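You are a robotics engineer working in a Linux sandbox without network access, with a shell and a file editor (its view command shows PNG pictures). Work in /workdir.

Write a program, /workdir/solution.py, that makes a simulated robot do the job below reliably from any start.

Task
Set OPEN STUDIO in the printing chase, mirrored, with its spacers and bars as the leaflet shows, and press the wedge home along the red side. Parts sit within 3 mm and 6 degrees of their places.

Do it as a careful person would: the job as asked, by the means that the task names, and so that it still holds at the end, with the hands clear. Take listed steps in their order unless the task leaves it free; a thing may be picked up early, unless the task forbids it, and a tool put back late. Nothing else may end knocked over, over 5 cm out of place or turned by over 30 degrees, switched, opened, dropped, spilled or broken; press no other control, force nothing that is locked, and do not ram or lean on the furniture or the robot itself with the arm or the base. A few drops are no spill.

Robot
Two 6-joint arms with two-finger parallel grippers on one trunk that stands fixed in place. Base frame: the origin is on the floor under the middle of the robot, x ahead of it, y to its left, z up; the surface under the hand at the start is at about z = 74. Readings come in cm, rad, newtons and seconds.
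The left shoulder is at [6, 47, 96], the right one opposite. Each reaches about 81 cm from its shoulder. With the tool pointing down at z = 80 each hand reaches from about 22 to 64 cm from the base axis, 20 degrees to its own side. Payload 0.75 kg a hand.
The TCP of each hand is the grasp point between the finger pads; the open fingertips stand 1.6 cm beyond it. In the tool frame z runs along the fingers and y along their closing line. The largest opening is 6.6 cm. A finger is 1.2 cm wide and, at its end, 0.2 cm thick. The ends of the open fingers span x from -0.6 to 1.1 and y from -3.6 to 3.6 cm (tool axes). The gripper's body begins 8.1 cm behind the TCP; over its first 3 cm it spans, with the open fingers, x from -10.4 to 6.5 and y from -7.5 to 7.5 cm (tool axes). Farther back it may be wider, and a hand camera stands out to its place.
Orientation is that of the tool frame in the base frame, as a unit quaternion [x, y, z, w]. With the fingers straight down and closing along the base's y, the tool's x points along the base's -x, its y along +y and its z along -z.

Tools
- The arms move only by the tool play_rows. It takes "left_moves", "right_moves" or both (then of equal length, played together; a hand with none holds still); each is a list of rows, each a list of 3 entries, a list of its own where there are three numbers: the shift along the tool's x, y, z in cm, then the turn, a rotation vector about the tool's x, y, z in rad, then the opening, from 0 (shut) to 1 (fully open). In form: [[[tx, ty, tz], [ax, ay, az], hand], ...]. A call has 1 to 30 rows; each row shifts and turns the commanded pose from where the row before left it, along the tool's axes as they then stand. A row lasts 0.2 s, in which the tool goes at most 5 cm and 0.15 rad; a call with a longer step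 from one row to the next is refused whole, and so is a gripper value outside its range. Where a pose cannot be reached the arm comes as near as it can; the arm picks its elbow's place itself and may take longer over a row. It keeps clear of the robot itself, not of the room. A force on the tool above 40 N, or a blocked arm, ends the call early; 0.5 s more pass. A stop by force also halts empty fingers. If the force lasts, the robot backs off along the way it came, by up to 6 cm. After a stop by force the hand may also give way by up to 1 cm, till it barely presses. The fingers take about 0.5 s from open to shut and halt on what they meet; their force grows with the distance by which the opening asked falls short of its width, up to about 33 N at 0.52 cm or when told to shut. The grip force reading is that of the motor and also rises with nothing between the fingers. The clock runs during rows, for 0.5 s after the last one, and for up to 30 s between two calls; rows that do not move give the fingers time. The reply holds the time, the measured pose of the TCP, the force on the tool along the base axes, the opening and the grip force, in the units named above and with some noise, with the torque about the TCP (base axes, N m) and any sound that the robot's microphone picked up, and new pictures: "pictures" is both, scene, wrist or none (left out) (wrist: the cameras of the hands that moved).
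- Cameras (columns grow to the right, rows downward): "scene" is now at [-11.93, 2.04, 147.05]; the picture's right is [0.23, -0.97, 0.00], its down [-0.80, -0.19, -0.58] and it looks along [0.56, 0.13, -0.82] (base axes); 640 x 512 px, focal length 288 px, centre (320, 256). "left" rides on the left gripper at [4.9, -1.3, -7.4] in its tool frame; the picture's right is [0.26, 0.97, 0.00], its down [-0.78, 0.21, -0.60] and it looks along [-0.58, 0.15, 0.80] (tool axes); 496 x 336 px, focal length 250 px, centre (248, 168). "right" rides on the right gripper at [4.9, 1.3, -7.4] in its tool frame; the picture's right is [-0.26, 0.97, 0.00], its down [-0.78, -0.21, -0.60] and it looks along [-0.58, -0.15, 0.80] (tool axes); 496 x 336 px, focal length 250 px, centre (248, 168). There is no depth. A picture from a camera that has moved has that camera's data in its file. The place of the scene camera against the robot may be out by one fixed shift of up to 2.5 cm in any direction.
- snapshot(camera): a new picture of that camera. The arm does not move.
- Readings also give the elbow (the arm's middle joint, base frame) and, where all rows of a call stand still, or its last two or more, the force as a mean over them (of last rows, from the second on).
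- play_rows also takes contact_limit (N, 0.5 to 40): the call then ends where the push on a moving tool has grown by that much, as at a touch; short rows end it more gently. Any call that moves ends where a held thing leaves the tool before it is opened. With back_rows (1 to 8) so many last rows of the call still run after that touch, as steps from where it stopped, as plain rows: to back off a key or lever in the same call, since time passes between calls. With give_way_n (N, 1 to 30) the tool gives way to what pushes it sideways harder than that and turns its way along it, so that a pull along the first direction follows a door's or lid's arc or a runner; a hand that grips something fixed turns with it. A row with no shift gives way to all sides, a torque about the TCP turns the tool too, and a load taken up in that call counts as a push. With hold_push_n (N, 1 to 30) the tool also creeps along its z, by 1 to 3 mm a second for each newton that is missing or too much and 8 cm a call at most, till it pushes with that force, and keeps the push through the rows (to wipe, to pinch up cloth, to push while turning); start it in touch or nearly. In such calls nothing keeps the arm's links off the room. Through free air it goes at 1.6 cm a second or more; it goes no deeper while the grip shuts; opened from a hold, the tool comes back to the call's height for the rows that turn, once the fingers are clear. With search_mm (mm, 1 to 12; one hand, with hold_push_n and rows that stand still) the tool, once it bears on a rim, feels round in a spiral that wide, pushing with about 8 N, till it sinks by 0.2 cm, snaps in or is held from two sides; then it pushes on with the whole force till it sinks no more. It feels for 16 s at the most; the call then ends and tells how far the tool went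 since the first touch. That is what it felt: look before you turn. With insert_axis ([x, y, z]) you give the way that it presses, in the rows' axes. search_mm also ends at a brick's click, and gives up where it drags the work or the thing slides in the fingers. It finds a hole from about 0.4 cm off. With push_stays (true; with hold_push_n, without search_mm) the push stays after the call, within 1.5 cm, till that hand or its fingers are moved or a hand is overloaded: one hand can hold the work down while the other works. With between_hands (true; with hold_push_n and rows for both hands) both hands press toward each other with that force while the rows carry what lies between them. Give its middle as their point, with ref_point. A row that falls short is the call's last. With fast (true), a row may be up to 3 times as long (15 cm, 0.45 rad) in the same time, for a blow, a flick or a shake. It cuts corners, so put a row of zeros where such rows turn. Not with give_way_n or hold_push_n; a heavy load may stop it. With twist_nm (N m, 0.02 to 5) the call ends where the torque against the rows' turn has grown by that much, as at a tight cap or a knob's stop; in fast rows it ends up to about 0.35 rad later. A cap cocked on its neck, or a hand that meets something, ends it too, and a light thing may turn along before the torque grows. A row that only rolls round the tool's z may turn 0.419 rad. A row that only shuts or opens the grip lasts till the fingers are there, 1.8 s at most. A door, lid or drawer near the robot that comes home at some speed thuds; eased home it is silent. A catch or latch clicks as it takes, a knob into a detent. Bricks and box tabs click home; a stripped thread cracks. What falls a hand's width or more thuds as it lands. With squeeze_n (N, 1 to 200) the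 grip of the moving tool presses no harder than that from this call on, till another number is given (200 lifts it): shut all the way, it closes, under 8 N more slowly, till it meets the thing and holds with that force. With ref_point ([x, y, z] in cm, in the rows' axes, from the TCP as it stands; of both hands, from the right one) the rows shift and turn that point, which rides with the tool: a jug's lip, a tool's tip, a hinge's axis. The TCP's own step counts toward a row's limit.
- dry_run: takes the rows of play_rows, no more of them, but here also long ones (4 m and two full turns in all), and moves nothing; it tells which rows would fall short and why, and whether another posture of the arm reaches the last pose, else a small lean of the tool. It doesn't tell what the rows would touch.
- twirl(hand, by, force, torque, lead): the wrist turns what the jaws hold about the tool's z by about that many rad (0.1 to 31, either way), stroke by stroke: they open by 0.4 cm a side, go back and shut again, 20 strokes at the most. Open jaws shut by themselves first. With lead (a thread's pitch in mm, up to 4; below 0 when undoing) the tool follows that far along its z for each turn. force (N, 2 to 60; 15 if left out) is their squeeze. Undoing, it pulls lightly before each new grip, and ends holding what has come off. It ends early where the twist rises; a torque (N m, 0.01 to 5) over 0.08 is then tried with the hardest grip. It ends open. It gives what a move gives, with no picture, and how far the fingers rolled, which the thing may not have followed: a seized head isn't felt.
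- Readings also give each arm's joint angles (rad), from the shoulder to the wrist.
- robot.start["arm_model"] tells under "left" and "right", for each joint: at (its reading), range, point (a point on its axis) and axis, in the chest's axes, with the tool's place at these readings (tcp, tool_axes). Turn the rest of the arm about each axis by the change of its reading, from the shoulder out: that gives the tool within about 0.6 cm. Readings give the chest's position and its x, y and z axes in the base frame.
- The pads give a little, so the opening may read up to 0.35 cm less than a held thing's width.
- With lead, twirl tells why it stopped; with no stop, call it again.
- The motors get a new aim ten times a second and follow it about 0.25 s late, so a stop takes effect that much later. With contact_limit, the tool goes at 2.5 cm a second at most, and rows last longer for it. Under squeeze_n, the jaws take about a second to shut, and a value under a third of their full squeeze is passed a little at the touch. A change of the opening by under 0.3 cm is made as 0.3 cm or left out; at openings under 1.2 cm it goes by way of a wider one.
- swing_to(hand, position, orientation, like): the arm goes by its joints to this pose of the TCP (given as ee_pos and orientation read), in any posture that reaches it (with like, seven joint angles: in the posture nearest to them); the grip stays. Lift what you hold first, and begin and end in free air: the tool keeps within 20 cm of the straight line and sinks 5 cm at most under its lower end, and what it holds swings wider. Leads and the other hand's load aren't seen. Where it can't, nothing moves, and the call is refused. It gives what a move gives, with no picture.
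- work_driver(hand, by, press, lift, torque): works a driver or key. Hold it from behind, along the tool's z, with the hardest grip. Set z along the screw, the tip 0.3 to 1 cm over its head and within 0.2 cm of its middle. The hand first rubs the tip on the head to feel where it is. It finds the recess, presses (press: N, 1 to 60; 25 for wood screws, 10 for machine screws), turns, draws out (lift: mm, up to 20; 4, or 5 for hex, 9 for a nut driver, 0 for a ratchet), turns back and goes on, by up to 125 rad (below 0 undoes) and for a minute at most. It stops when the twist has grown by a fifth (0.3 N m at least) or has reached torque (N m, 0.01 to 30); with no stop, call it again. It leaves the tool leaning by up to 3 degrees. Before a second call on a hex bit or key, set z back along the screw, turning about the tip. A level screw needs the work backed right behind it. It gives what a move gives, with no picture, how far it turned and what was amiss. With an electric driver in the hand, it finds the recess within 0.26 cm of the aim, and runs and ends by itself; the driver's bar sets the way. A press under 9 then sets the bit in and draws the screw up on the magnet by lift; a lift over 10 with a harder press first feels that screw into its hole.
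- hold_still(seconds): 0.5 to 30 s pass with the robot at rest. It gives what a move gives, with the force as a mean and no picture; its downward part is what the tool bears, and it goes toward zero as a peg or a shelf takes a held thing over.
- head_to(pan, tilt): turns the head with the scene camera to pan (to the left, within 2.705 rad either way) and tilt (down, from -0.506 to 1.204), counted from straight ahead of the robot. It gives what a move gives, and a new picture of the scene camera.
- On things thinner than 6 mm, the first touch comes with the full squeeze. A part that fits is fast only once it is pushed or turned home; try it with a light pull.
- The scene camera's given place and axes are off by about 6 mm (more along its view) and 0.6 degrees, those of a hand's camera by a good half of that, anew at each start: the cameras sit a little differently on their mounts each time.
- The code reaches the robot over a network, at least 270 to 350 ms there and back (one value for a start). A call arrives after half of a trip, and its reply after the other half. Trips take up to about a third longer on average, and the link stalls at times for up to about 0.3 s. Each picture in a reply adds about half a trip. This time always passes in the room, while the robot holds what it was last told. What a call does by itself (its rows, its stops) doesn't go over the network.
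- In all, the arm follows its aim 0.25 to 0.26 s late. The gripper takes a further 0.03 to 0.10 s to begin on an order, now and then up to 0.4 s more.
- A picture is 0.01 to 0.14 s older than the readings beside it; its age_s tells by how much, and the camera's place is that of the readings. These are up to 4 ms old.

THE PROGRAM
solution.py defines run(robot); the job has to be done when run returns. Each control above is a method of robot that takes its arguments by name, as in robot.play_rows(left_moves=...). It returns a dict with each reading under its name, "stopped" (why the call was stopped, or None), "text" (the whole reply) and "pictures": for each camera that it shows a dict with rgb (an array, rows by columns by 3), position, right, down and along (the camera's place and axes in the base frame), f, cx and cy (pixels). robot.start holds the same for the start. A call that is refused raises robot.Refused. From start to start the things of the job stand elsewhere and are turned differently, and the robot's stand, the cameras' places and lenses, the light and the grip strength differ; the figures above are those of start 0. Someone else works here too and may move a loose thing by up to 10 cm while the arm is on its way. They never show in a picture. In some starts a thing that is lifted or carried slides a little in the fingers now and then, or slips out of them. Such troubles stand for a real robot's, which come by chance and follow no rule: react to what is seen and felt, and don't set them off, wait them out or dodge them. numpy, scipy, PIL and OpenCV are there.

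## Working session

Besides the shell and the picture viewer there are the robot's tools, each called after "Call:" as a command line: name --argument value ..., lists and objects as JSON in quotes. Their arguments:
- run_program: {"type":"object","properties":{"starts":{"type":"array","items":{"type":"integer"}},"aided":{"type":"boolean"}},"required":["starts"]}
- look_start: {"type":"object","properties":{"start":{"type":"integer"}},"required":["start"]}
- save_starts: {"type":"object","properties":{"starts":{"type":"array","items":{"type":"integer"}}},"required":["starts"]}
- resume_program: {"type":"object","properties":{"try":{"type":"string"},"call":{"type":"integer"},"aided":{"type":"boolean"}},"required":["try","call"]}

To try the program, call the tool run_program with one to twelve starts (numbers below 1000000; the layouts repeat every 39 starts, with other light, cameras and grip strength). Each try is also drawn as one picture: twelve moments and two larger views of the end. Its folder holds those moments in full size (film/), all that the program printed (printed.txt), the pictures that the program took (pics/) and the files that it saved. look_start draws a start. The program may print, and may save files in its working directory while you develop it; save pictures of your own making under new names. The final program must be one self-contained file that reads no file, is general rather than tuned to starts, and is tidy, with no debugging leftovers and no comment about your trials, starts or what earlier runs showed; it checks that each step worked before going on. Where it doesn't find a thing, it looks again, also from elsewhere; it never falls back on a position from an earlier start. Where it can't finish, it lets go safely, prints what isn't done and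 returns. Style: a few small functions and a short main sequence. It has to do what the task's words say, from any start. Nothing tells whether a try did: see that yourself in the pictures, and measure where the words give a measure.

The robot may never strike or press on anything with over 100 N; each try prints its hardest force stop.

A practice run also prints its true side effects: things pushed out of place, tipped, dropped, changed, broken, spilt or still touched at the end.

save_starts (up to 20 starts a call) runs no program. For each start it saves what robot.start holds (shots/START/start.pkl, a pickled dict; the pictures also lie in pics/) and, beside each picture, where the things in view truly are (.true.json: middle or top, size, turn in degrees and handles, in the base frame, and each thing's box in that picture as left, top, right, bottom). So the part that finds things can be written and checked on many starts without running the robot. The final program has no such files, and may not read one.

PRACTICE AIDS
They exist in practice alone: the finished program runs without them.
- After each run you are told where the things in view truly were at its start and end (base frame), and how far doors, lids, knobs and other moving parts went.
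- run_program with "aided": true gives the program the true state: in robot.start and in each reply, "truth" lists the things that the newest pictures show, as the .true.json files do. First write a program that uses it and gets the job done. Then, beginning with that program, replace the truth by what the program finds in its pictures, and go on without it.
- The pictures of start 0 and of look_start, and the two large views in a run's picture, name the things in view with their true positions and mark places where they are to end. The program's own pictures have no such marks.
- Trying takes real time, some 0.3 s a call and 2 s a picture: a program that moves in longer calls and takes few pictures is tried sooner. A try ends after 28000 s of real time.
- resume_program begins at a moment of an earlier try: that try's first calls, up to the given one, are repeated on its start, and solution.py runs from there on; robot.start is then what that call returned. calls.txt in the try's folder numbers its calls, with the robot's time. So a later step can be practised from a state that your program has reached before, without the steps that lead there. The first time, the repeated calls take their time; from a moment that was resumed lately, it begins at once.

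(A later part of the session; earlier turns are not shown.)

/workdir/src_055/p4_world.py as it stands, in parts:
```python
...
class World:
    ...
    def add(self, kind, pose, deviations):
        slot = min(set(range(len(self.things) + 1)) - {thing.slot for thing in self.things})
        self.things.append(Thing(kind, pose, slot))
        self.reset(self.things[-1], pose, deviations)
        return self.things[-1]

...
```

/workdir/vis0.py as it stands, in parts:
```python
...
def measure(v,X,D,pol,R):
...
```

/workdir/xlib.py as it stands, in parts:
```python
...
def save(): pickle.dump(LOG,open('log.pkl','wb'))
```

```bash
cd /workdir && cat src/p6_survey.py; cat build.py; cat lint.py
```

```text
# ---------------------------------------------------------------- finding the things

TOPPLED = [turn(axis, angle) for axis in (Y, X) for angle in (np.pi / 2, -np.pi / 2)] + [turn(Y, np.pi)]


def look(world, point, distance, bearing=(-0.3, 0, 1), hands=None):
    """Have the nearest hand that can do so take a picture of a point; gives the hand and the picture."""
    point = np.array(point, float)
    for hand in hands or sorted(world.hands, key=lambda hand: norm(point - shoulder(hand.side)) - 12 * hand.out):
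        pose = hand.aim(point, distance, np.array(bearing, float))
        if pose is not None:
            hand.make_way()
            hand.opening = 0 if hand.held else OPENING
            try:
                hand.travel(pose)
            except NoWay:
                continue
            return hand, hand.see()
    return None, None


def scan(hand, picture, centre, kinds, toppled=False):
    """Take in all things of the given kinds that show round a point of a picture."""
    world = hand.world
    if any(kind in LETTER_WIDTH for kind in kinds):
        world.discover(hand, picture, spot_letters(picture, centre, 16))
    for kind in kinds:
        rests = TOPPLED * toppled if kind in LETTER_WIDTH else [UPRIGHT]
        rests = rests + {"wedge": TOPPLED[2:3], "spacer": TOPPLED[2:3] * toppled}.get(kind, [])
        for rest in rests * (world.lacks(kind) or kind in FLAT_KINDS):
            world.discover(hand, picture, spot_boxes(picture, kind, rest, centre, 26 if kind in FLAT_KINDS else 18))


def follow_forme(world, picture, around):
    """Find a chase that is too full to show its outline by the letters that are set in it."""
    spots, letters = spot_letters(picture, around, 16), [thing for thing in world.forme if thing.kind in LETTERS]

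    def on_table(pose):
        return shift(*pose[:2, 3], 0) @ turn(Z, heading(pose))

    def support(motion):
        return sum(kind == thing.kind and norm(apply(motion, thing.position)[:2] - pose[:2, 3]) < 1.2
                   for _, kind, pose in spots for thing in letters)
    motions = [on_table(pose @ flip) @ inv(on_table(thing.pose))
               for _, kind, pose in spots for thing in letters if kind == thing.kind for flip in thing.shape.alike]
    motion = max(motions, key=support, default=None)
    if motions and support(motion) >= max(3, len(letters) / 2):
        world.slide_chase(motion @ world.chase.pose, 1)


def find_chase(world, hand, around):
    """Find the chase from high up, so that this hand learns where it is in relation to it."""
    for offset in sorted(grid((0, -9, 7), (0, -12, 12), (0,)), key=norm):
        _, picture = look(world, around + offset, 36, (-0.45, -0.1 * hand.side, 1), [hand])
        if picture and not world.shown("chase"):
            follow_forme(world, picture, around + offset)
            scan(hand, picture, around + offset, ["chase"])
            world.observe(hand, picture)
        if picture and world.shown("chase"):
            hand.oriented = True
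            return world.chase
    raise Trouble(f"the {hand.name} hand does not find the chase")


def inspect(world, thing, bearing):
    """Look closely at a doubtful find; at a fallen letter from the side that shows its face or its foot."""
    thing.inspected, side = True, thing.pose[:3, 2] * (1, 1, 0)
    look(world, thing.position, 12 + 1.5 * thing.shape.radius, Z - side * np.sign(side[0]) if thing.fallen else bearing)


def search(world, kinds, around):
    """Look over the table, from a place outward and from several sides, till none of the kinds is lacking."""
    for thing in world.things:      # what is lacking may have been taken for another letter
        if thing.kind in LETTER_WIDTH:
            thing.detail = min(thing.detail, 8)
    sweeps = (((0, 0), (-0.3, 0, 1)), ((6, 6), (-0.1, 0.5, 1)), ((0, 6), (-0.1, -0.5, 1)), ((6, 0), (0.2, 0, 1)))
    stations = [(norm(point - around) + 14 * k, point, bearing, k > 0) for k, (offset, bearing) in enumerate(sweeps)
                for point in world.home[:3, 3] + grid(range(-17, 15, 10), range(-36, 48, 12), (0,)) + (*offset, 0)]
    stations = [(0, around, (-0.3, 0, 1), False)] + sorted(stations, key=lambda station: station[0])
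    for _, point, bearing, toppled in stations[:60]:
        hand, picture = look(world, point, 24, bearing)
        if picture:
            scan(hand, picture, point, kinds, toppled or sum(world.lacks(kind) for kind in kinds) == 1)
        for thing in world.things[:]:
            if thing.kind in kinds and world.lacks(thing.kind) and not (thing.sure or thing.misses or thing.inspected):
                inspect(world, thing, bearing)
        if not any(world.lacks(kind) for kind in kinds):
            return
    raise Trouble("not found: " + ", ".join(kind for kind in kinds if world.lacks(kind)))


def survey(world):
    """Find the chase with both hands, then the boards beside it and everything that goes into it."""
    for hand in world.hands:
        if not hand.samples:
            hand.see()
    for hand, board, kinds in zip(world.hands, BOARDS, (LETTERS, PARTS)):
        known = world.all("chase")
        chase = find_chase(world, hand, known[0].position if known else np.array([49, 8, TABLE]))
        if not world.all("leaflet"):
            behind = shift(chase.position + (15, 0, 14)) @ turn(Z, -np.pi / 2)
            world.add("leaflet", behind, [2.5, 2.5, 0.01, 0.001, 0.001, 0.04])
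        middle = chase.position - 21 * hand.side * Y
        for point, distance in ((middle - 2 * X, 34), (chase.position, 24), (middle - 2 * X, 27)):
            _, picture = look(world, point, distance, (-0.45, -0.2 * hand.side, 1), [hand])
            if picture and not any(thing.sure for thing in world.all(board)):
                scan(hand, picture, middle, [board])
        world.home = chase.pose
        search(world, kinds, middle)
    world.home = world.chase.pose
    return True
"""python3 build.py final | python3 build.py dev [experiment.py]  -> solution.py"""
import sys,glob,re
def source(): return ''.join(open(f).read() for f in sorted(glob.glob('/workdir/src/p*.py')))
def final(): return ''.join(l for l in source().splitlines(True) if not re.match(r'\s*(note|checkpoint)\(',l))
RESUMABLE=[('def run(robot):\n    world = World(robot)\n','def run(robot, world=None):\n    world = world or World(robot)\n'),
 ('    persist("find the things", 3, survey, world)\n    persist("draw the chase nearer", 12, draw_chase, world)\n','    if world.home is None:\n        persist("find the things", 3, survey, world)\n        persist("draw the chase nearer", 12, draw_chase, world)\n'),
 ('in enumerate(layout()):\n        persist(','in list(enumerate(layout()))[max(len(world.forme) - 1, 0):]:\n        persist(')]
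if __name__=='__main__':
    if sys.argv[1]=='final': s=final()
    else:
        s=source()
        for a,b in RESUMABLE:
            assert s.count(a)==1,a
            s=s.replace(a,b)
        s+='\n\n'+(open(sys.argv[2]).read() if len(sys.argv)>2 else '')+'\n\n'+open('/workdir/src/dev.py').read()
    compile(s,'solution.py','exec');open('/workdir/solution.py','w').write(s);print(len(s.splitlines()),'lines')
import ast,re,build,collections,builtins
s=build.final();T=ast.parse(s)
for i,l in enumerate(s.splitlines(),1):
    if len(l)>120: print('long',i,len(l),l.strip()[:70])
    if l!=l.rstrip(): print('trailing',i)
words=collections.Counter(re.findall(r'\w+',s))
defs=[n for n in ast.walk(T) if isinstance(n,(ast.FunctionDef,ast.ClassDef))]
loads=collections.Counter([n.id for n in ast.walk(T) if isinstance(n,ast.Name) and isinstance(n.ctx,ast.Load)]+[n.attr for n in ast.walk(T) if isinstance(n,ast.Attribute) and isinstance(n.ctx,ast.Load)])
for d in defs:
    if not loads[d.name] and not d.name.startswith('__'): print('unused def',d.name)
top=set()
for n in T.body:
    if isinstance(n,ast.Assign):
        for t in ast.walk(n):
            if isinstance(t,ast.Name) and isinstance(t.ctx,ast.Store):
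                top.add(t.id)
                if not loads[t.id]: print('unused const',t.id)
    elif isinstance(n,(ast.Import,ast.ImportFrom)):
        for a in n.names:
            top.add(a.asname or a.name)
            if not loads[a.asname or a.name]: print('unused import',a.name)
    elif isinstance(n,(ast.FunctionDef,ast.ClassDef)): top.add(n.name)
for n in ast.walk(T):
    if isinstance(n,ast.Attribute) and isinstance(n.ctx,ast.Store) and not loads[n.attr]: print('unused attr',n.attr,n.lineno)
fs=[n for n in T.body if isinstance(n,ast.FunctionDef)]+[m for c in T.body if isinstance(c,ast.ClassDef) for m in c.body if isinstance(m,ast.FunctionDef)]
for d in fs:
    st={n.id for n in ast.walk(d) if isinstance(n,ast.Name) and isinstance(n.ctx,ast.Store)}|{n.arg for n in ast.walk(d) if isinstance(n,ast.arg)}|{n.name for n in ast.walk(d) if isinstance(n,(ast.FunctionDef,ast.ExceptHandler)) and n is not d and n.name}
    ld={n.id for n in ast.walk(d) if isinstance(n,ast.Name) and isinstance(n.ctx,ast.Load)}
    for u in st-ld-{'_','self'}: print('unused var',d.name,u)
    for u in ld-st-top-set(dir(builtins)): print('undefined',d.name,u)
    if d.end_lineno-d.lineno>26: print('big',d.name,d.end_lineno-d.lineno)
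print('no doc:',[d.name for d in fs if not ast.get_docstring(d) and d.end_lineno-d.lineno>3])
print(len(s.splitlines()),'lines',len(fs),'functions')
```

```bash
cd /workdir && python3 lint.py && python3 build.py final && cp solution.py final_057.py && grep -n "note(\|checkpoint\|traceback\|true_misfit\|open(\|pickle" solution.py; grep -n -i "start \|trial\|run 0\|earlier" solution.py | head; tail -40 solution.py
```

```text
unused def run
no doc: ['run', '__init__', '__init__', '__init__', '__init__', 'add', '__init__', 'read']
2326 lines 204 functions
2326 lines
444:    length = norm(picture.project(apply(pose, start + span)) - picture.project(apply(pose, start)), axis=1)
532:    pose = coarse_search(picture, shape, guess, spread, others) if search else guess if start is None else start
805:        """Start a thing afresh at a pose, with nothing that ties it to the rest of the state."""
1201:        start = self.pose
1290:        matches = [fit(picture, HELD_SHAPES[self.held.kind], pose, root @ root.T, search=start is None, start=start)
1291:                   for start in (None, *starts)]
1380:        trials = [[fit(picture, FINGERTIPS, UPRIGHT, spread, search=False, start=start) for picture in self.samples]
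1381:                  for start in (nominal @ inv(self.mount), *starts)]
1382:        matches = max(trials, key=lambda matches: sum(match.score for match in matches))
2028:    """Start the fingertips on a path in the chase's frame; gives the hand and its poses from the third on."""
    return press_wedge(world, thing, slot) if kind == "wedge" else True


def withdraw_arms(world):
    """Put down whatever is still held and move both hands clear of the work."""
    recover(world)
    for hand in sorted(world.hands, key=lambda hand: not hand.out):
        hand.park()
    return True


# ---------------------------------------------------------------- the job

def fill_chase(world):
    """Find the things, bring the chase within easy reach and set the parts in the leaflet's order."""
    persist("find the things", 3, survey, world)
    persist("draw the chase nearer", 12, draw_chase, world)
    for number, (kind, _) in enumerate(layout()):
        persist(f"set the {kind}, part {number + 1} of {len(layout())}", 24, set_part, world, number)


def return_chase(world):
    """Push the chase back to its place, and see that the wedge has stayed home."""
    if world.home is not None:
        persist("push the chase back", 8, push_chase, world)
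    if len(world.forme) == len(layout()):
        persist("keep the wedge home", 6, set_part, world, len(layout()) - 1)


def clear_hands(world):
    persist("move the hands clear", 3, withdraw_arms, world)


def run(robot):
    world = World(robot)
    for work in (fill_chase, return_chase, clear_hands):
        try:
            work(world)
        except Exception as trouble:        # whatever has failed, the hands are still to be cleared
            print(f"Not done: {trouble}.")
```

Call:
run_program --starts '[306,307,308,309,310,311,312,313,314,315,316,317]'

```text
start 306: the program ran to its end; ended at 1475 s after 652 calls; force stops 0; side effects: none; picture: runs/057_start306/film.png
truly, at the start (base frame, cm): printing chase middle [42.2, -1.5, 74.8], turned -92.0 degrees; metal spacer middle [33.7, -16.7, 75.4], turned -87.0 degrees; letter o block middle [45.4, 20.4, 76.0], turned 117.0 degrees; letter p block middle [38.5, 11.9, 76.0], turned -90.0 degrees; letter e block middle [43.8, 13.1, 76.0], turned -167.0 degrees; letter n block middle [40.6, 36.4, 75.2], turned -6.0 degrees; metal spacer middle [30.9, -23.5, 74.8], turned 49.0 degrees; spacing bar middle [48.4, -20.7, 75.6], turned -90.0 degrees; letter s block middle [38.5, 26.7, 76.0], turned -90.0 degrees; letter t block middle [51.2, 24.1, 75.2], turned -171.0 degrees; letter u block middle [38.7, 16.4, 76.0], turned 57.0 degrees; letter d block middle [32.1, 37.0, 75.2], turned -55.0 degrees; letter i block middle [55.8, 23.5, 75.2], turned -178.0 degrees; letter o block middle [32.7, 16.1, 75.6], turned -38.0 degrees; spacing bar middle [44.3, -20.7, 75.6], turned -90.0 degrees; locking wedge middle [40.9, -27.1, 75.5], turned -95.0 degrees
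truly, at the end (base frame, cm): printing chase middle [42.3, -2.2, 74.8], turned -91.0 degrees; metal spacer middle [46.5, 3.6, 75.2], turned 89.0 degrees; letter o block middle [41.4, 3.3, 75.6], turned 89.0 degrees; letter p block middle [46.3, -3.4, 75.6], turned -91.0 degrees; letter e block middle [46.4, -1.2, 75.6], turned -91.0 degrees; letter n block middle [46.4, 1.3, 75.6], turned 89.0 degrees; metal spacer middle [46.2, -8.2, 75.2], turned -91.0 degrees; spacing bar middle [38.7, -2.0, 75.2], turned -91.0 degrees; letter s block middle [41.1, -7.9, 75.6], turned 89.0 degrees; letter t block middle [41.2, -5.6, 75.6], turned -91.0 degrees; letter u block middle [41.2, -3.2, 75.6], turned -91.0 degrees; letter d block middle [41.3, -0.7, 75.6], turned -91.0 degrees; letter i block middle [41.3, 1.3, 75.6], turned 89.0 degrees; letter o block middle [46.3, -6.0, 75.6], turned 89.0 degrees; spacing bar middle [43.8, -2.2, 75.2], turned -91.0 degrees; locking wedge middle [37.1, -2.1, 75.8], turned -91.0 degrees

start 307: the program ran to its end; ended at 1556 s after 694 calls; force stops 0; side effects: none; picture: runs/057_start307/film.png
truly, at the start (base frame, cm): printing chase middle [52.2, 4.0, 74.8], turned -90.0 degrees; metal spacer middle [43.7, -10.6, 75.4], turned 68.0 degrees; letter o block middle [64.6, 31.5, 75.2], turned -99.0 degrees; letter p block middle [40.8, 17.0, 75.2], turned -94.0 degrees; letter e block middle [55.9, 20.5, 76.0], turned -90.0 degrees; letter n block middle [56.6, 43.2, 75.2], turned 145.0 degrees; metal spacer middle [39.7, -23.4, 74.8], turned 40.0 degrees; spacing bar middle [58.4, -15.7, 75.6], turned -90.0 degrees; letter s block middle [33.7, 29.5, 75.2], turned -74.0 degrees; letter t block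 middle [57.5, 16.6, 76.0], turned 90.0 degrees; letter u block middle [48.5, 21.1, 76.0], turned -36.0 degrees; letter d block middle [39.3, 38.0, 75.2], turned 82.0 degrees; letter i block middle [62.8, 27.2, 75.2], turned 92.0 degrees; letter o block middle [42.1, 21.6, 75.2], turned 70.0 degrees; spacing bar middle [54.3, -15.7, 75.6], turned -90.0 degrees; locking wedge middle [50.3, -15.7, 76.1], turned -90.0 degrees
truly, at the end (base frame, cm): printing chase middle [51.6, 4.2, 74.8], turned -90.0 degrees; metal spacer middle [55.7, 10.1, 75.2], turned -90.0 degrees; letter o block middle [50.6, 9.6, 75.6], turned 90.0 degrees; letter p block middle [55.7, 3.0, 75.6], turned -90.0 degrees; letter e block middle [55.7, 5.3, 75.6], turned -90.0 degrees; letter n block middle [55.7, 7.7, 75.6], turned -90.0 degrees; metal spacer middle [55.7, -1.8, 75.2], turned -90.0 degrees; spacing bar middle [48.0, 4.2, 75.2], turned -90.0 degrees; letter s block middle [50.6, -1.6, 75.6], turned 90.0 degrees; letter t block middle [50.6, 0.6, 75.6], turned -90.0 degrees; letter u block middle [50.6, 3.0, 75.6], turned -90.0 degrees; letter d block middle [50.6, 5.6, 75.6], turned -90.0 degrees; letter i block middle [50.6, 7.6, 75.6], turned 90.0 degrees; letter o block middle [55.7, 0.5, 75.6], turned -90.0 degrees; spacing bar middle [53.1, 4.1, 75.2], turned -90.0 degrees; locking wedge middle [46.5, 4.2, 75.8], turned -90.0 degrees

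start 308: the program ran to its end; ended at 1537 s after 683 calls; force stops 0; side effects: none; picture: runs/057_start308/film.png
truly, at the start (base frame, cm): printing chase middle [52.6, 4.9, 74.8], turned -91.0 degrees; metal spacer middle [46.1, -7.7, 75.6], turned -31.0 degrees; letter o block middle [65.8, 27.0, 75.2], turned 86.0 degrees; letter p block middle [36.9, 17.5, 75.2], turned 71.0 degrees; letter e block middle [55.9, 20.5, 76.0], turned -90.0 degrees; letter n block middle [42.8, 32.3, 75.6], turned 105.0 degrees; metal spacer middle [48.9, -25.4, 74.8], turned -87.0 degrees; spacing bar middle [58.4, -15.7, 75.6], turned -90.0 degrees; letter s block middle [48.5, 31.7, 76.0], turned -90.0 degrees; letter t block middle [55.9, 16.8, 76.0], turned -90.0 degrees; letter u block middle [42.9, 19.7, 75.6], turned 77.0 degrees; letter d block middle [55.6, 42.0, 75.2], turned -4.0 degrees; letter i block middle [66.6, 33.3, 75.2], turned -55.0 degrees; letter o block middle [48.5, 20.5, 76.0], turned -90.0 degrees; spacing bar middle [53.9, -12.5, 75.6], turned -84.0 degrees; locking wedge middle [39.8, -22.1, 74.7], turned 65.0 degrees
truly, at the end (base frame, cm): printing chase middle [51.9, 5.0, 74.8], turned -91.0 degrees; metal spacer middle [56.1, 10.9, 75.2], turned -91.0 degrees; letter o block middle [51.0, 10.5, 75.6], turned -91.0 degrees; letter p block middle [56.0, 3.8, 75.6], turned -91.0 degrees; letter e block middle [56.0, 6.1, 75.6], turned -91.0 degrees; letter n block middle [56.1, 8.5, 75.6], turned -91.0 degrees; metal spacer middle [55.9, -1.0, 75.2], turned -91.0 degrees; spacing bar middle [48.4, 5.2, 75.2], turned -91.0 degrees; letter s block middle [50.8, -0.7, 75.6], turned 89.0 degrees; letter t block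 middle [50.8, 1.6, 75.6], turned -91.0 degrees; letter u block middle [50.9, 4.0, 75.6], turned -91.0 degrees; letter d block middle [50.9, 6.5, 75.6], turned -91.0 degrees; letter i block middle [51.0, 8.5, 75.6], turned -91.0 degrees; letter o block middle [55.9, 1.3, 75.6], turned 89.0 degrees; spacing bar middle [53.5, 5.0, 75.2], turned -91.0 degrees; locking wedge middle [46.8, 5.2, 75.8], turned -91.0 degrees

start 309: the program ran to its end; ended at 1639 s after 717 calls; force stops 0; side effects: none; picture: runs/057_start309/film.png
truly, at the start (base frame, cm): printing chase middle [57.2, 4.0, 74.8], turned -90.0 degrees; metal spacer middle [50.5, -10.3, 75.6], turned 15.0 degrees; letter o block middle [66.4, 30.5, 75.6], turned -57.0 degrees; letter p block middle [41.8, 15.4, 75.2], turned 86.0 degrees; letter e block middle [73.1, 30.4, 75.2], turned -49.0 degrees; letter n block middle [44.3, 41.1, 75.2], turned 43.0 degrees; metal spacer middle [45.8, -17.5, 74.8], turned -55.0 degrees; spacing bar middle [63.4, -15.7, 75.6], turned -90.0 degrees; letter s block middle [37.9, 23.6, 75.2], turned -107.0 degrees; letter t block middle [60.9, 16.8, 76.0], turned -90.0 degrees; letter u block middle [53.5, 24.2, 76.0], turned -90.0 degrees; letter d block middle [63.8, 38.5, 75.6], turned 74.0 degrees; letter i block middle [58.4, 21.5, 76.0], turned 156.0 degrees; letter o block middle [53.5, 20.5, 76.0], turned -90.0 degrees; spacing bar middle [59.3, -15.7, 75.6], turned -90.0 degrees; locking wedge middle [55.3, -15.7, 76.1], turned -90.0 degrees
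truly, at the end (base frame, cm): printing chase middle [56.7, 4.1, 74.8], turned -90.0 degrees; metal spacer middle [60.8, 10.1, 75.2], turned 90.0 degrees; letter o block middle [55.7, 9.5, 75.6], turned 90.0 degrees; letter p block middle [60.8, 3.0, 75.6], turned -90.0 degrees; letter e block middle [60.8, 5.2, 75.6], turned -90.0 degrees; letter n block middle [60.8, 7.7, 75.6], turned -90.0 degrees; metal spacer middle [60.8, -1.8, 75.2], turned -90.0 degrees; spacing bar middle [53.1, 4.2, 75.2], turned -90.0 degrees; letter s block middle [55.7, -1.6, 75.6], turned 90.0 degrees; letter t block middle [55.7, 0.6, 75.6], turned -90.0 degrees; letter u block middle [55.7, 3.0, 75.6], turned -90.0 degrees; letter d block middle [55.7, 5.6, 75.6], turned -90.0 degrees; letter i block middle [55.7, 7.5, 75.6], turned 90.0 degrees; letter o block middle [60.8, 0.4, 75.6], turned -90.0 degrees; spacing bar middle [58.3, 4.1, 75.2], turned -90.0 degrees; locking wedge middle [51.6, 4.1, 75.8], turned -90.0 degrees

start 310: the program ran to its end; ended at 1493 s after 636 calls; force stops 0; side effects: none; picture: runs/057_start310/film.png
truly, at the start (base frame, cm): printing chase middle [42.2, 9.0, 74.8], turned -90.0 degrees; metal spacer middle [39.5, -6.0, 75.6], turned -15.0 degrees; letter o block middle [53.2, 36.2, 75.2], turned -174.0 degrees; letter p block middle [29.3, 22.3, 75.2], turned 38.0 degrees; letter e block middle [45.9, 25.5, 76.0], turned -90.0 degrees; letter n block middle [33.0, 39.2, 75.6], turned 16.0 degrees; metal spacer middle [36.2, -11.6, 75.6], turned 175.0 degrees; spacing bar middle [48.4, -10.7, 75.6], turned -90.0 degrees; letter s block middle [27.7, 34.1, 75.2], turned 148.0 degrees; letter t block middle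 [47.8, 32.0, 76.0], turned 88.0 degrees; letter u block middle [38.5, 29.2, 76.0], turned -90.0 degrees; letter d block middle [43.5, 48.4, 75.2], turned -79.0 degrees; letter i block middle [45.9, 28.6, 76.0], turned -90.0 degrees; letter o block middle [32.6, 33.3, 75.5], turned 68.0 degrees; spacing bar middle [44.3, -10.7, 75.6], turned -90.0 degrees; locking wedge middle [41.2, -16.4, 75.5], turned 88.0 degrees
truly, at the end (base frame, cm): printing chase middle [41.9, 9.1, 74.8], turned -90.0 degrees; metal spacer middle [46.0, 3.2, 75.2], turned -89.0 degrees; letter o block middle [40.8, 14.5, 75.6], turned 91.0 degrees; letter p block middle [45.9, 8.0, 75.6], turned -89.0 degrees; letter e block middle [45.9, 10.2, 75.6], turned -89.0 degrees; letter n block middle [45.9, 12.7, 75.6], turned 91.0 degrees; metal spacer middle [45.9, 15.1, 75.2], turned -89.0 degrees; spacing bar middle [43.4, 9.1, 75.2], turned -89.0 degrees; letter s block middle [40.9, 3.3, 75.6], turned -89.0 degrees; letter t block middle [40.9, 5.6, 75.6], turned -89.0 degrees; letter u block middle [40.8, 8.0, 75.6], turned -89.0 degrees; letter d block middle [40.8, 10.5, 75.6], turned -89.0 degrees; letter i block middle [40.8, 12.5, 75.6], turned -89.0 degrees; letter o block middle [46.0, 5.4, 75.6], turned -89.0 degrees; spacing bar middle [38.3, 9.0, 75.2], turned 91.0 degrees; locking wedge middle [36.7, 9.1, 75.8], turned -89.0 degrees

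start 311: the program ran to its end; ended at 1592 s after 691 calls; force stops 0; side effects: none; picture: runs/057_start311/film.png
truly, at the start (base frame, cm): printing chase middle [47.2, 4.0, 74.8], turned -90.0 degrees; metal spacer middle [41.2, -11.7, 75.6], turned 0.0 degrees; letter o block middle [50.9, 27.0, 76.0], turned -90.0 degrees; letter p block middle [43.5, 16.9, 76.0], turned -90.0 degrees; letter e block middle [50.9, 20.5, 76.0], turned -90.0 degrees; letter n block middle [44.8, 41.3, 75.2], turned 14.0 degrees; metal spacer middle [34.8, -13.5, 74.8], turned 9.0 degrees; spacing bar middle [53.4, -15.7, 75.6], turned -90.0 degrees; letter s block middle [31.2, 28.2, 75.2], turned 167.0 degrees; letter t block middle [61.5, 30.3, 75.2], turned 75.0 degrees; letter u block middle [43.5, 24.2, 76.0], turned -90.0 degrees; letter d block middle [41.3, 34.1, 76.0], turned -33.0 degrees; letter i block middle [50.1, 16.8, 76.0], turned -99.0 degrees; letter o block middle [43.5, 20.5, 76.0], turned -90.0 degrees; spacing bar middle [49.3, -15.7, 75.6], turned -90.0 degrees; locking wedge middle [41.3, -25.6, 75.0], turned 0.0 degrees
truly, at the end (base frame, cm): printing chase middle [46.8, 3.9, 74.8], turned -90.0 degrees; metal spacer middle [50.9, 9.8, 75.2], turned -90.0 degrees; letter o block middle [45.8, 9.3, 75.6], turned 90.0 degrees; letter p block middle [50.9, 2.7, 75.6], turned -90.0 degrees; letter e block middle [50.9, 5.0, 75.6], turned -90.0 degrees; letter n block middle [50.9, 7.4, 75.6], turned -90.0 degrees; metal spacer middle [50.9, -2.1, 75.2], turned 90.0 degrees; spacing bar middle [43.3, 3.8, 75.2], turned -90.0 degrees; letter s block middle [45.8, -1.9, 75.6], turned -90.0 degrees; letter t block middle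 [45.8, 0.4, 75.6], turned -90.0 degrees; letter u block middle [45.8, 2.8, 75.6], turned -90.0 degrees; letter d block middle [45.8, 5.3, 75.6], turned -90.0 degrees; letter i block middle [45.8, 7.3, 75.6], turned 90.0 degrees; letter o block middle [50.9, 0.2, 75.6], turned 90.0 degrees; spacing bar middle [48.4, 3.9, 75.2], turned -90.0 degrees; locking wedge middle [41.7, 3.9, 75.8], turned -90.0 degrees

start 312: the program ran to its end; ended at 1461 s after 655 calls; force stops 0; side effects: none; picture: runs/057_start312/film.png
truly, at the start (base frame, cm): printing chase middle [52.2, 4.0, 74.8], turned -90.0 degrees; metal spacer middle [46.2, -11.7, 75.6], turned 0.0 degrees; letter o block middle [55.9, 27.0, 76.0], turned -90.0 degrees; letter p block middle [39.8, 17.9, 75.2], turned 123.0 degrees; letter e block middle [55.9, 20.5, 76.0], turned -90.0 degrees; letter n block middle [43.5, 36.7, 75.6], turned 96.0 degrees; metal spacer middle [42.8, -19.7, 74.9], turned 58.0 degrees; spacing bar middle [58.4, -15.7, 75.6], turned -90.0 degrees; letter s block middle [36.4, 30.4, 75.2], turned -32.0 degrees; letter t block middle [66.3, 28.6, 75.2], turned 96.0 degrees; letter u block middle [48.5, 24.2, 76.0], turned -90.0 degrees; letter d block middle [53.8, 43.2, 75.2], turned 140.0 degrees; letter i block middle [55.9, 23.6, 76.0], turned -90.0 degrees; letter o block middle [48.5, 20.5, 76.0], turned -90.0 degrees; spacing bar middle [54.3, -15.7, 75.6], turned -90.0 degrees; locking wedge middle [50.3, -15.7, 76.1], turned -90.0 degrees
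truly, at the end (base frame, cm): printing chase middle [51.6, 4.1, 74.8], turned -91.0 degrees; metal spacer middle [55.6, -1.9, 75.2], turned 90.0 degrees; letter o block middle [50.6, 9.6, 75.6], turned 90.0 degrees; letter p block middle [55.7, 3.0, 75.6], turned -90.0 degrees; letter e block middle [55.7, 5.2, 75.6], turned -90.0 degrees; letter n block middle [55.7, 7.7, 75.6], turned -90.0 degrees; metal spacer middle [55.7, 10.0, 75.2], turned 90.0 degrees; spacing bar middle [48.0, 4.2, 75.2], turned -90.0 degrees; letter s block middle [50.5, -1.6, 75.6], turned 90.0 degrees; letter t block middle [50.5, 0.7, 75.6], turned -90.0 degrees; letter u block middle [50.6, 3.1, 75.6], turned -90.0 degrees; letter d block middle [50.6, 5.6, 75.6], turned -90.0 degrees; letter i block middle [50.6, 7.6, 75.6], turned -90.0 degrees; letter o block middle [55.6, 0.4, 75.6], turned -90.0 degrees; spacing bar middle [53.1, 4.1, 75.2], turned -90.0 degrees; locking wedge middle [46.5, 4.2, 75.8], turned -90.0 degrees

start 313: the program ran to its end; ended at 1535 s after 678 calls; force stops 0; side effects: none; picture: runs/057_start313/film.png
truly, at the start (base frame, cm): printing chase middle [52.2, 14.0, 74.8], turned -90.0 degrees; metal spacer middle [46.2, -1.7, 75.6], turned 0.0 degrees; letter o block middle [55.9, 37.0, 76.0], turned -90.0 degrees; letter p block middle [50.6, 25.5, 76.0], turned 92.0 degrees; letter e block middle [66.7, 41.9, 75.2], turned 27.0 degrees; letter n block middle [43.7, 51.7, 75.2], turned -68.0 degrees; metal spacer middle [41.0, -13.1, 74.8], turned -35.0 degrees; spacing bar middle [58.4, -5.7, 75.6], turned -90.0 degrees; letter s block middle [33.1, 30.4, 75.2], turned -123.0 degrees; letter t block middle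 [55.9, 26.8, 76.0], turned -90.0 degrees; letter u block middle [42.7, 29.6, 75.2], turned -23.0 degrees; letter d block middle [55.9, 45.4, 76.0], turned -90.0 degrees; letter i block middle [55.9, 33.6, 76.0], turned -90.0 degrees; letter o block middle [48.5, 30.5, 76.0], turned -90.0 degrees; spacing bar middle [54.3, -5.7, 75.6], turned -90.0 degrees; locking wedge middle [45.0, -7.3, 75.5], turned -179.0 degrees
truly, at the end (base frame, cm): printing chase middle [51.7, 13.6, 74.8], turned -90.0 degrees; metal spacer middle [55.8, 7.6, 75.2], turned -90.0 degrees; letter o block middle [50.7, 19.0, 75.6], turned 90.0 degrees; letter p block middle [55.8, 12.4, 75.6], turned -90.0 degrees; letter e block middle [55.8, 14.7, 75.6], turned -90.0 degrees; letter n block middle [55.8, 17.2, 75.6], turned 90.0 degrees; metal spacer middle [55.8, 19.5, 75.2], turned 90.0 degrees; spacing bar middle [48.1, 13.6, 75.2], turned 90.0 degrees; letter s block middle [50.7, 7.8, 75.6], turned 90.0 degrees; letter t block middle [50.7, 10.1, 75.6], turned -90.0 degrees; letter u block middle [50.7, 12.5, 75.6], turned -90.0 degrees; letter d block middle [50.7, 15.1, 75.6], turned -90.0 degrees; letter i block middle [50.7, 17.0, 75.6], turned 90.0 degrees; letter o block middle [55.8, 9.9, 75.6], turned 90.0 degrees; spacing bar middle [53.2, 13.6, 75.2], turned -90.0 degrees; locking wedge middle [46.6, 13.6, 75.8], turned -90.0 degrees

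start 314: the program ran to its end; ended at 1510 s after 691 calls; force stops 0; side effects: none; picture: runs/057_start314/film.png
truly, at the start (base frame, cm): printing chase middle [52.2, 4.0, 74.8], turned -90.0 degrees; metal spacer middle [46.2, -11.7, 75.6], turned 0.0 degrees; letter o block middle [55.9, 27.0, 76.0], turned -90.0 degrees; letter p block middle [37.0, 15.8, 75.2], turned 28.0 degrees; letter e block middle [66.2, 31.1, 75.2], turned 36.0 degrees; letter n block middle [35.1, 39.7, 75.2], turned -86.0 degrees; metal spacer middle [40.3, -22.6, 74.8], turned 0.0 degrees; spacing bar middle [58.4, -15.7, 75.6], turned -90.0 degrees; letter s block middle [32.9, 23.1, 75.2], turned -141.0 degrees; letter t block middle [55.9, 16.8, 76.0], turned -90.0 degrees; letter u block middle [48.5, 24.2, 76.0], turned -90.0 degrees; letter d block middle [54.9, 41.7, 75.2], turned 147.0 degrees; letter i block middle [61.3, 31.2, 75.6], turned -102.0 degrees; letter o block middle [50.5, 19.7, 76.0], turned 171.0 degrees; spacing bar middle [54.1, -25.5, 75.5], turned 89.0 degrees; locking wedge middle [50.3, -15.7, 76.1], turned -90.0 degrees
truly, at the end (base frame, cm): printing chase middle [51.8, 3.8, 74.8], turned -90.0 degrees; metal spacer middle [55.9, -2.2, 75.2], turned 90.0 degrees; letter o block middle [55.9, 0.1, 75.6], turned -90.0 degrees; letter p block middle [55.9, 2.7, 75.6], turned -90.0 degrees; letter e block middle [55.9, 4.9, 75.6], turned -90.0 degrees; letter n block middle [55.9, 7.4, 75.6], turned 90.0 degrees; metal spacer middle [55.8, 9.8, 75.2], turned -90.0 degrees; spacing bar middle [48.2, 3.8, 75.2], turned -90.0 degrees; letter s block middle [50.8, -1.9, 75.6], turned 90.0 degrees; letter t block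 middle [50.8, 0.3, 75.6], turned -90.0 degrees; letter u block middle [50.8, 2.7, 75.6], turned -90.0 degrees; letter d block middle [50.8, 5.3, 75.6], turned -90.0 degrees; letter i block middle [50.8, 7.2, 75.6], turned -90.0 degrees; letter o block middle [50.8, 9.2, 75.6], turned -90.0 degrees; spacing bar middle [53.3, 3.8, 75.2], turned 90.0 degrees; locking wedge middle [46.7, 3.8, 75.8], turned -90.0 degrees

start 315: the program ran to its end; ended at 1533 s after 684 calls; force stops 0; side effects: none; picture: runs/057_start315/film.png
truly, at the start (base frame, cm): printing chase middle [52.2, -6.0, 74.8], turned -90.0 degrees; metal spacer middle [42.2, -22.9, 74.9], turned -157.0 degrees; letter o block middle [67.0, 21.1, 75.2], turned -150.0 degrees; letter p block middle [48.5, 6.9, 76.0], turned -90.0 degrees; letter e block middle [55.9, 16.3, 76.0], turned 57.0 degrees; letter n block middle [35.1, 22.7, 75.2], turned -59.0 degrees; metal spacer middle [45.7, -26.9, 75.6], turned -98.0 degrees; spacing bar middle [58.4, -25.7, 75.6], turned -90.0 degrees; letter s block middle [33.8, 13.2, 75.2], turned 13.0 degrees; letter t block middle [55.9, 6.8, 76.0], turned -90.0 degrees; letter u block middle [48.5, 14.2, 76.0], turned -90.0 degrees; letter d block middle [38.6, 31.7, 75.2], turned -148.0 degrees; letter i block middle [61.5, 22.5, 75.2], turned 45.0 degrees; letter o block middle [48.5, 10.5, 76.0], turned -90.0 degrees; spacing bar middle [54.3, -25.7, 75.6], turned -90.0 degrees; locking wedge middle [50.3, -25.7, 76.1], turned -90.0 degrees
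truly, at the end (base frame, cm): printing chase middle [51.2, -6.2, 74.8], turned -90.0 degrees; metal spacer middle [55.3, -0.3, 75.2], turned 90.0 degrees; letter o block middle [50.2, -0.8, 75.6], turned 90.0 degrees; letter p block middle [55.3, -7.4, 75.6], turned -90.0 degrees; letter e block middle [55.3, -5.2, 75.6], turned -90.0 degrees; letter n block middle [55.3, -2.7, 75.6], turned 90.0 degrees; metal spacer middle [55.3, -12.2, 75.2], turned 90.0 degrees; spacing bar middle [47.6, -6.2, 75.2], turned -90.0 degrees; letter s block middle [50.2, -12.0, 75.6], turned 90.0 degrees; letter t block middle [50.2, -9.7, 75.6], turned -90.0 degrees; letter u block middle [50.2, -7.3, 75.6], turned -90.0 degrees; letter d block middle [50.2, -4.8, 75.6], turned -90.0 degrees; letter i block middle [50.2, -2.8, 75.6], turned 90.0 degrees; letter o block middle [55.3, -10.0, 75.6], turned -90.0 degrees; spacing bar middle [52.7, -6.2, 75.2], turned 90.0 degrees; locking wedge middle [46.1, -6.2, 75.8], turned 90.0 degrees

start 316: the program ran to its end; ended at 1482 s after 653 calls; force stops 0; side effects: none; picture: runs/057_start316/film.png
truly, at the start (base frame, cm): printing chase middle [52.2, 4.1, 74.8], turned -88.0 degrees; metal spacer middle [46.2, -11.7, 75.6], turned 0.0 degrees; letter o block middle [55.9, 27.0, 76.0], turned -90.0 degrees; letter p block middle [39.2, 18.0, 75.2], turned -73.0 degrees; letter e block middle [65.9, 30.3, 75.2], turned 17.0 degrees; letter n block middle [34.2, 36.9, 75.2], turned -30.0 degrees; metal spacer middle [43.9, -20.6, 75.4], turned -149.0 degrees; spacing bar middle [58.4, -15.7, 75.6], turned -90.0 degrees; letter s block middle [48.5, 31.7, 76.0], turned -90.0 degrees; letter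 t block middle [55.9, 16.9, 76.0], turned -90.0 degrees; letter u block middle [45.3, 22.3, 76.0], turned 37.0 degrees; letter d block middle [55.1, 36.7, 76.0], turned 159.0 degrees; letter i block middle [50.5, 17.3, 76.0], turned 174.0 degrees; letter o block middle [43.6, 28.6, 75.6], turned -90.0 degrees; spacing bar middle [54.3, -15.7, 75.6], turned -90.0 degrees; locking wedge middle [50.0, -19.7, 75.5], turned 88.0 degrees
truly, at the end (base frame, cm): printing chase middle [51.9, 3.9, 74.8], turned -88.0 degrees; metal spacer middle [55.8, 10.1, 75.2], turned -88.0 degrees; letter o block middle [50.7, 9.3, 75.6], turned 92.0 degrees; letter p block middle [56.0, 3.0, 75.6], turned -88.0 degrees; letter e block middle [55.9, 5.2, 75.6], turned -88.0 degrees; letter n block middle [55.8, 7.7, 75.6], turned 92.0 degrees; metal spacer middle [56.2, -1.9, 75.2], turned 92.0 degrees; spacing bar middle [48.3, 3.9, 75.2], turned -88.0 degrees; letter s block middle [51.1, -1.8, 75.6], turned 92.0 degrees; letter t block middle [51.0, 0.4, 75.6], turned -88.0 degrees; letter u block middle [50.9, 2.8, 75.6], turned -88.0 degrees; letter d block middle [50.8, 5.4, 75.6], turned -88.0 degrees; letter i block middle [50.7, 7.3, 75.6], turned 92.0 degrees; letter o block middle [56.1, 0.5, 75.6], turned 92.0 degrees; spacing bar middle [53.4, 4.0, 75.2], turned -88.0 degrees; locking wedge middle [46.8, 3.8, 75.8], turned -88.0 degrees

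start 317: the program ran to its end; ended at 1452 s after 645 calls; force stops 0; side effects: none; picture: runs/057_start317/film.png
truly, at the start (base frame, cm): printing chase middle [52.2, 4.0, 74.8], turned -90.0 degrees; metal spacer middle [45.7, -9.4, 75.6], turned 95.0 degrees; letter o block middle [67.1, 32.9, 75.2], turned 34.0 degrees; letter p block middle [40.4, 18.5, 75.2], turned 119.0 degrees; letter e block middle [55.9, 20.5, 76.0], turned -90.0 degrees; letter n block middle [40.3, 40.3, 75.2], turned 89.0 degrees; metal spacer middle [45.3, -23.6, 75.6], turned 18.0 degrees; spacing bar middle [65.4, -22.7, 75.3], turned -26.0 degrees; letter s block middle [33.9, 19.0, 75.2], turned -61.0 degrees; letter t block middle [55.9, 16.8, 76.0], turned -90.0 degrees; letter u block middle [48.5, 24.2, 76.0], turned -90.0 degrees; letter d block middle [55.1, 38.2, 75.7], turned 58.0 degrees; letter i block middle [55.9, 26.3, 76.0], turned -54.0 degrees; letter o block middle [48.5, 20.5, 76.0], turned -90.0 degrees; spacing bar middle [54.3, -15.7, 75.6], turned -90.0 degrees; locking wedge middle [50.3, -15.7, 76.1], turned -90.0 degrees
truly, at the end (base frame, cm): printing chase middle [51.6, 3.9, 74.8], turned -90.0 degrees; metal spacer middle [55.7, 9.9, 75.2], turned 90.0 degrees; letter o block middle [50.6, 9.3, 75.6], turned -90.0 degrees; letter p block middle [55.7, 2.8, 75.6], turned -90.0 degrees; letter e block middle [55.7, 5.1, 75.6], turned -90.0 degrees; letter n block middle [55.7, 7.5, 75.6], turned -90.0 degrees; metal spacer middle [55.7, -2.0, 75.2], turned -90.0 degrees; spacing bar middle [48.0, 3.9, 75.2], turned 90.0 degrees; letter s block middle [50.6, -1.8, 75.6], turned 90.0 degrees; letter t block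 middle [50.6, 0.4, 75.6], turned -90.0 degrees; letter u block middle [50.6, 2.8, 75.6], turned -90.0 degrees; letter d block middle [50.6, 5.4, 75.6], turned -90.0 degrees; letter i block middle [50.6, 7.3, 75.6], turned -90.0 degrees; letter o block middle [55.7, 0.3, 75.6], turned -90.0 degrees; spacing bar middle [53.1, 4.0, 75.2], turned -90.0 degrees; locking wedge middle [46.5, 3.9, 75.8], turned -90.0 degrees
```

```bash
cd /workdir && ls runs/057_start306 && cat runs/057_start*/printed.txt | head && grep -l -i "snap" runs/057_start*/calls.txt | wc -l && grep -i -h "left the tool\|blocked\|thud\|pop" runs/057_start*/calls.txt | cut -c1-200 | head -20; tail -3 runs/057_start306/calls.txt | cut -c1-300
cat > measure.py <<'E'
"""python3 measure.py FILE : rows 'start: x y z yaw; ...' in the listing's order (chase first)"""
import sys,numpy as np
NAMES='spacer O P E N spacer bar S T U D I O bar wedge'.split()
W=dict(spacer=1.8,O=2.7,P=2.4,E=2.1,N=2.8,S=2.2,T=2.3,U=2.5,D=2.6,I=1.3,bar=13.6,wedge=13.6)
DEP=dict(bar=1.7,wedge=1.4);ZS=dict(spacer=75.2,bar=75.2,wedge=75.75)
slots=[];far=5.8
for row in (['spacer',*'OPEN','spacer'],['bar'],list('STUDIO'),['bar'],['wedge']):
    r=6.8;d=DEP.get(row[0],3.4)
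    for k in row: slots.append((k,r-W[k]/2,far-d/2));r-=W[k]
    far-=d
for line in open(sys.argv[1]):
    s,rest=line.split(':');P=[np.array(p.split(),float) for p in rest.split(';')];c=P[0];a=np.radians(c[3])
    R=np.array([[np.cos(a),np.sin(a)],[-np.sin(a),np.cos(a)]]);used=set();worst=(0,'');wa=wz=0
    for k,p in zip(NAMES,P[1:]):
        l=R@(p[:2]-c[:2]);d,i=min((np.hypot(l[0]-x,l[1]-y),i) for i,(kk,x,y) in enumerate(slots) if kk==k);used.add(i)
        per=360 if k in 'PETUD' else 180
        worst=max(worst,(round(d,2),k,np.round(l-slots[i][1:],2).tolist()));wa=max(wa,abs((p[3]-c[3]+per/2)%per-per/2));wz=max(wz,abs(p[2]-ZS.get(k,75.6)))
    print(s,'slots',len(used),'worst shift',worst,'turn',wa,'z',round(wz,2))
E
cat > e057.txt <<'E'
306: 42.3 -2.2 74.8 -91; 46.5 3.6 75.2 89; 41.4 3.3 75.6 89; 46.3 -3.4 75.6 -91; 46.4 -1.2 75.6 -91; 46.4 1.3 75.6 89; 46.2 -8.2 75.2 -91; 38.7 -2.0 75.2 -91; 41.1 -7.9 75.6 89; 41.2 -5.6 75.6 -91; 41.2 -3.2 75.6 -91; 41.3 -0.7 75.6 -91; 41.3 1.3 75.6 89; 46.3 -6.0 75.6 89; 43.8 -2.2 75.2 -91; 37.1 -2.1 75.8 -91
307: 51.6 4.2 74.8 -90; 55.7 10.1 75.2 -90; 50.6 9.6 75.6 90; 55.7 3.0 75.6 -90; 55.7 5.3 75.6 -90; 55.7 7.7 75.6 -90; 55.7 -1.8 75.2 -90; 48.0 4.2 75.2 -90; 50.6 -1.6 75.6 90; 50.6 0.6 75.6 -90; 50.6 3.0 75.6 -90; 50.6 5.6 75.6 -90; 50.6 7.6 75.6 90; 55.7 0.5 75.6 -90; 53.1 4.1 75.2 -90; 46.5 4.2 75.8 -90
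308: 51.9 5.0 74.8 -91; 56.1 10.9 75.2 -91; 51.0 10.5 75.6 -91; 56.0 3.8 75.6 -91; 56.0 6.1 75.6 -91; 56.1 8.5 75.6 -91; 55.9 -1.0 75.2 -91; 48.4 5.2 75.2 -91; 50.8 -0.7 75.6 89; 50.8 1.6 75.6 -91; 50.9 4.0 75.6 -91; 50.9 6.5 75.6 -91; 51.0 8.5 75.6 -91; 55.9 1.3 75.6 89; 53.5 5.0 75.2 -91; 46.8 5.2 75.8 -91
309: 56.7 4.1 74.8 -90; 60.8 10.1 75.2 90; 55.7 9.5 75.6 90; 60.8 3.0 75.6 -90; 60.8 5.2 75.6 -90; 60.8 7.7 75.6 -90; 60.8 -1.8 75.2 -90; 53.1 4.2 75.2 -90; 55.7 -1.6 75.6 90; 55.7 0.6 75.6 -90; 55.7 3.0 75.6 -90; 55.7 5.6 75.6 -90; 55.7 7.5 75.6 90; 60.8 0.4 75.6 -90; 58.3 4.1 75.2 -90; 51.6 4.1 75.8 -90
310: 41.9 9.1 74.8 -90; 46.0 3.2 75.2 -89; 40.8 14.5 75.6 91; 45.9 8.0 75.6 -89; 45.9 10.2 75.6 -89; 45.9 12.7 75.6 91; 45.9 15.1 75.2 -89; 43.4 9.1 75.2 -89; 40.9 3.3 75.6 -89; 40.9 5.6 75.6 -89; 40.8 8.0 75.6 -89; 40.8 10.5 75.6 -89; 40.8 12.5 75.6 -89; 46.0 5.4 75.6 -89; 38.3 9.0 75.2 91; 36.7 9.1 75.8 -89
311: 46.8 3.9 74.8 -90; 50.9 9.8 75.2 -90; 45.8 9.3 75.6 90; 50.9 2.7 75.6 -90; 50.9 5.0 75.6 -90; 50.9 7.4 75.6 -90; 50.9 -2.1 75.2 90; 43.3 3.8 75.2 -90; 45.8 -1.9 75.6 -90; 45.8 0.4 75.6 -90; 45.8 2.8 75.6 -90; 45.8 5.3 75.6 -90; 45.8 7.3 75.6 90; 50.9 0.2 75.6 90; 48.4 3.9 75.2 -90; 41.7 3.9 75.8 -90
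312: 51.6 4.1 74.8 -91; 55.6 -1.9 75.2 90; 50.6 9.6 75.6 90; 55.7 3.0 75.6 -90; 55.7 5.2 75.6 -90; 55.7 7.7 75.6 -90; 55.7 10.0 75.2 90; 48.0 4.2 75.2 -90; 50.5 -1.6 75.6 90; 50.5 0.7 75.6 -90; 50.6 3.1 75.6 -90; 50.6 5.6 75.6 -90; 50.6 7.6 75.6 -90; 55.6 0.4 75.6 -90; 53.1 4.1 75.2 -90; 46.5 4.2 75.8 -90
313: 51.7 13.6 74.8 -90; 55.8 7.6 75.2 -90; 50.7 19.0 75.6 90; 55.8 12.4 75.6 -90; 55.8 14.7 75.6 -90; 55.8 17.2 75.6 90; 55.8 19.5 75.2 90; 48.1 13.6 75.2 90; 50.7 7.8 75.6 90; 50.7 10.1 75.6 -90; 50.7 12.5 75.6 -90; 50.7 15.1 75.6 -90; 50.7 17.0 75.6 90; 55.8 9.9 75.6 90; 53.2 13.6 75.2 -90; 46.6 13.6 75.8 -90
314: 51.8 3.8 74.8 -90; 55.9 -2.2 75.2 90; 55.9 0.1 75.6 -90; 55.9 2.7 75.6 -90; 55.9 4.9 75.6 -90; 55.9 7.4 75.6 90; 55.8 9.8 75.2 -90; 48.2 3.8 75.2 -90; 50.8 -1.9 75.6 90; 50.8 0.3 75.6 -90; 50.8 2.7 75.6 -90; 50.8 5.3 75.6 -90; 50.8 7.2 75.6 -90; 50.8 9.2 75.6 -90; 53.3 3.8 75.2 90; 46.7 3.8 75.8 -90
315: 51.2 -6.2 74.8 -90; 55.3 -0.3 75.2 90; 50.2 -0.8 75.6 90; 55.3 -7.4 75.6 -90; 55.3 -5.2 75.6 -90; 55.3 -2.7 75.6 90; 55.3 -12.2 75.2 90; 47.6 -6.2 75.2 -90; 50.2 -12.0 75.6 90; 50.2 -9.7 75.6 -90; 50.2 -7.3 75.6 -90; 50.2 -4.8 75.6 -90; 50.2 -2.8 75.6 90; 55.3 -10.0 75.6 -90; 52.7 -6.2 75.2 90; 46.1 -6.2 75.8 90
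316: 51.9 3.9 74.8 -88; 55.8 10.1 75.2 -88; 50.7 9.3 75.6 92; 56.0 3.0 75.6 -88; 55.9 5.2 75.6 -88; 55.8 7.7 75.6 92; 56.2 -1.9 75.2 92; 48.3 3.9 75.2 -88; 51.1 -1.8 75.6 92; 51.0 0.4 75.6 -88; 50.9 2.8 75.6 -88; 50.8 5.4 75.6 -88; 50.7 7.3 75.6 92; 56.1 0.5 75.6 92; 53.4 4.0 75.2 -88; 46.8 3.8 75.8 -88
317: 51.6 3.9 74.8 -90; 55.7 9.9 75.2 90; 50.6 9.3 75.6 -90; 55.7 2.8 75.6 -90; 55.7 5.1 75.6 -90; 55.7 7.5 75.6 -90; 55.7 -2.0 75.2 -90; 48.0 3.9 75.2 90; 50.6 -1.8 75.6 90; 50.6 0.4 75.6 -90; 50.6 2.8 75.6 -90; 50.6 5.4 75.6 -90; 50.6 7.3 75.6 -90; 55.7 0.3 75.6 -90; 53.1 4.0 75.2 -90; 46.5 3.9 75.8 -90
E
python3 measure.py e057.txt
```

```text
calls.txt
film
film.png
pics
printed.txt
solution.py
0
650 1463.8 s play_rows
651 1471.8 s play_rows
652 1475.0 s play_rows
306 slots 15 worst shift (np.float64(0.15), 'bar', [-0.14, -0.05]) turn 0 z 0.05
307 slots 15 worst shift (np.float64(0.15), 'U', [0.15, 0.0]) turn 0 z 0.05
308 slots 15 worst shift (np.float64(0.15), 'bar', [-0.14, 0.05]) turn 0 z 0.05
309 slots 15 worst shift (np.float64(0.11), 'bar', [-0.1, -0.05]) turn 0 z 0.05
310 slots 15 worst shift (np.float64(0.14), 'spacer', [-0.1, -0.1]) turn 1.0 z 0.05
311 slots 15 worst shift (np.float64(0.11), 'bar', [0.1, 0.05]) turn 0 z 0.05
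312 slots 15 worst shift (np.float64(0.13), 'spacer', [-0.07, -0.1]) turn 1.0 z 0.05
313 slots 15 worst shift (np.float64(0.1), 'spacer', [0.1, -0.0]) turn 0 z 0.05
314 slots 15 worst shift (np.float64(0.14), 'spacer', [-0.1, -0.1]) turn 0 z 0.05
315 slots 15 worst shift (np.float64(0.15), 'O', [0.15, -0.0]) turn 0 z 0.05
316 slots 15 worst shift (np.float64(0.16), 'spacer', [-0.16, 0.01]) turn 0 z 0.05
317 slots 15 worst shift (np.float64(0.11), 'bar', [-0.1, -0.05]) turn 0 z 0.05
```

```bash
cd /workdir && ls runs/057_start306/pics | tail -8 && python3 - <<'E'
import glob
from PIL import Image, ImageDraw
ims=[]
for d in sorted(glob.glob('runs/057_*')):
    f=sorted(glob.glob(d+'/pics/*.png')+glob.glob(d+'/pics/*.jpg'))[-1]
    im=Image.open(f).convert('RGB');ImageDraw.Draw(im).text((5,5),d[5:],fill=(255,255,0));ims.append(im)
W,H=ims[0].size
M=Image.new('RGB',(W*3,H*4))
for i,im in enumerate(ims): M.paste(im,(i%3*W,i//3*H))
M.save('v/ends057.png')
E
```

```text
686_left.json
686_left.png
688_left.json
688_left.png
690_left.json
690_left.png
708_left.json
708_left.png
```

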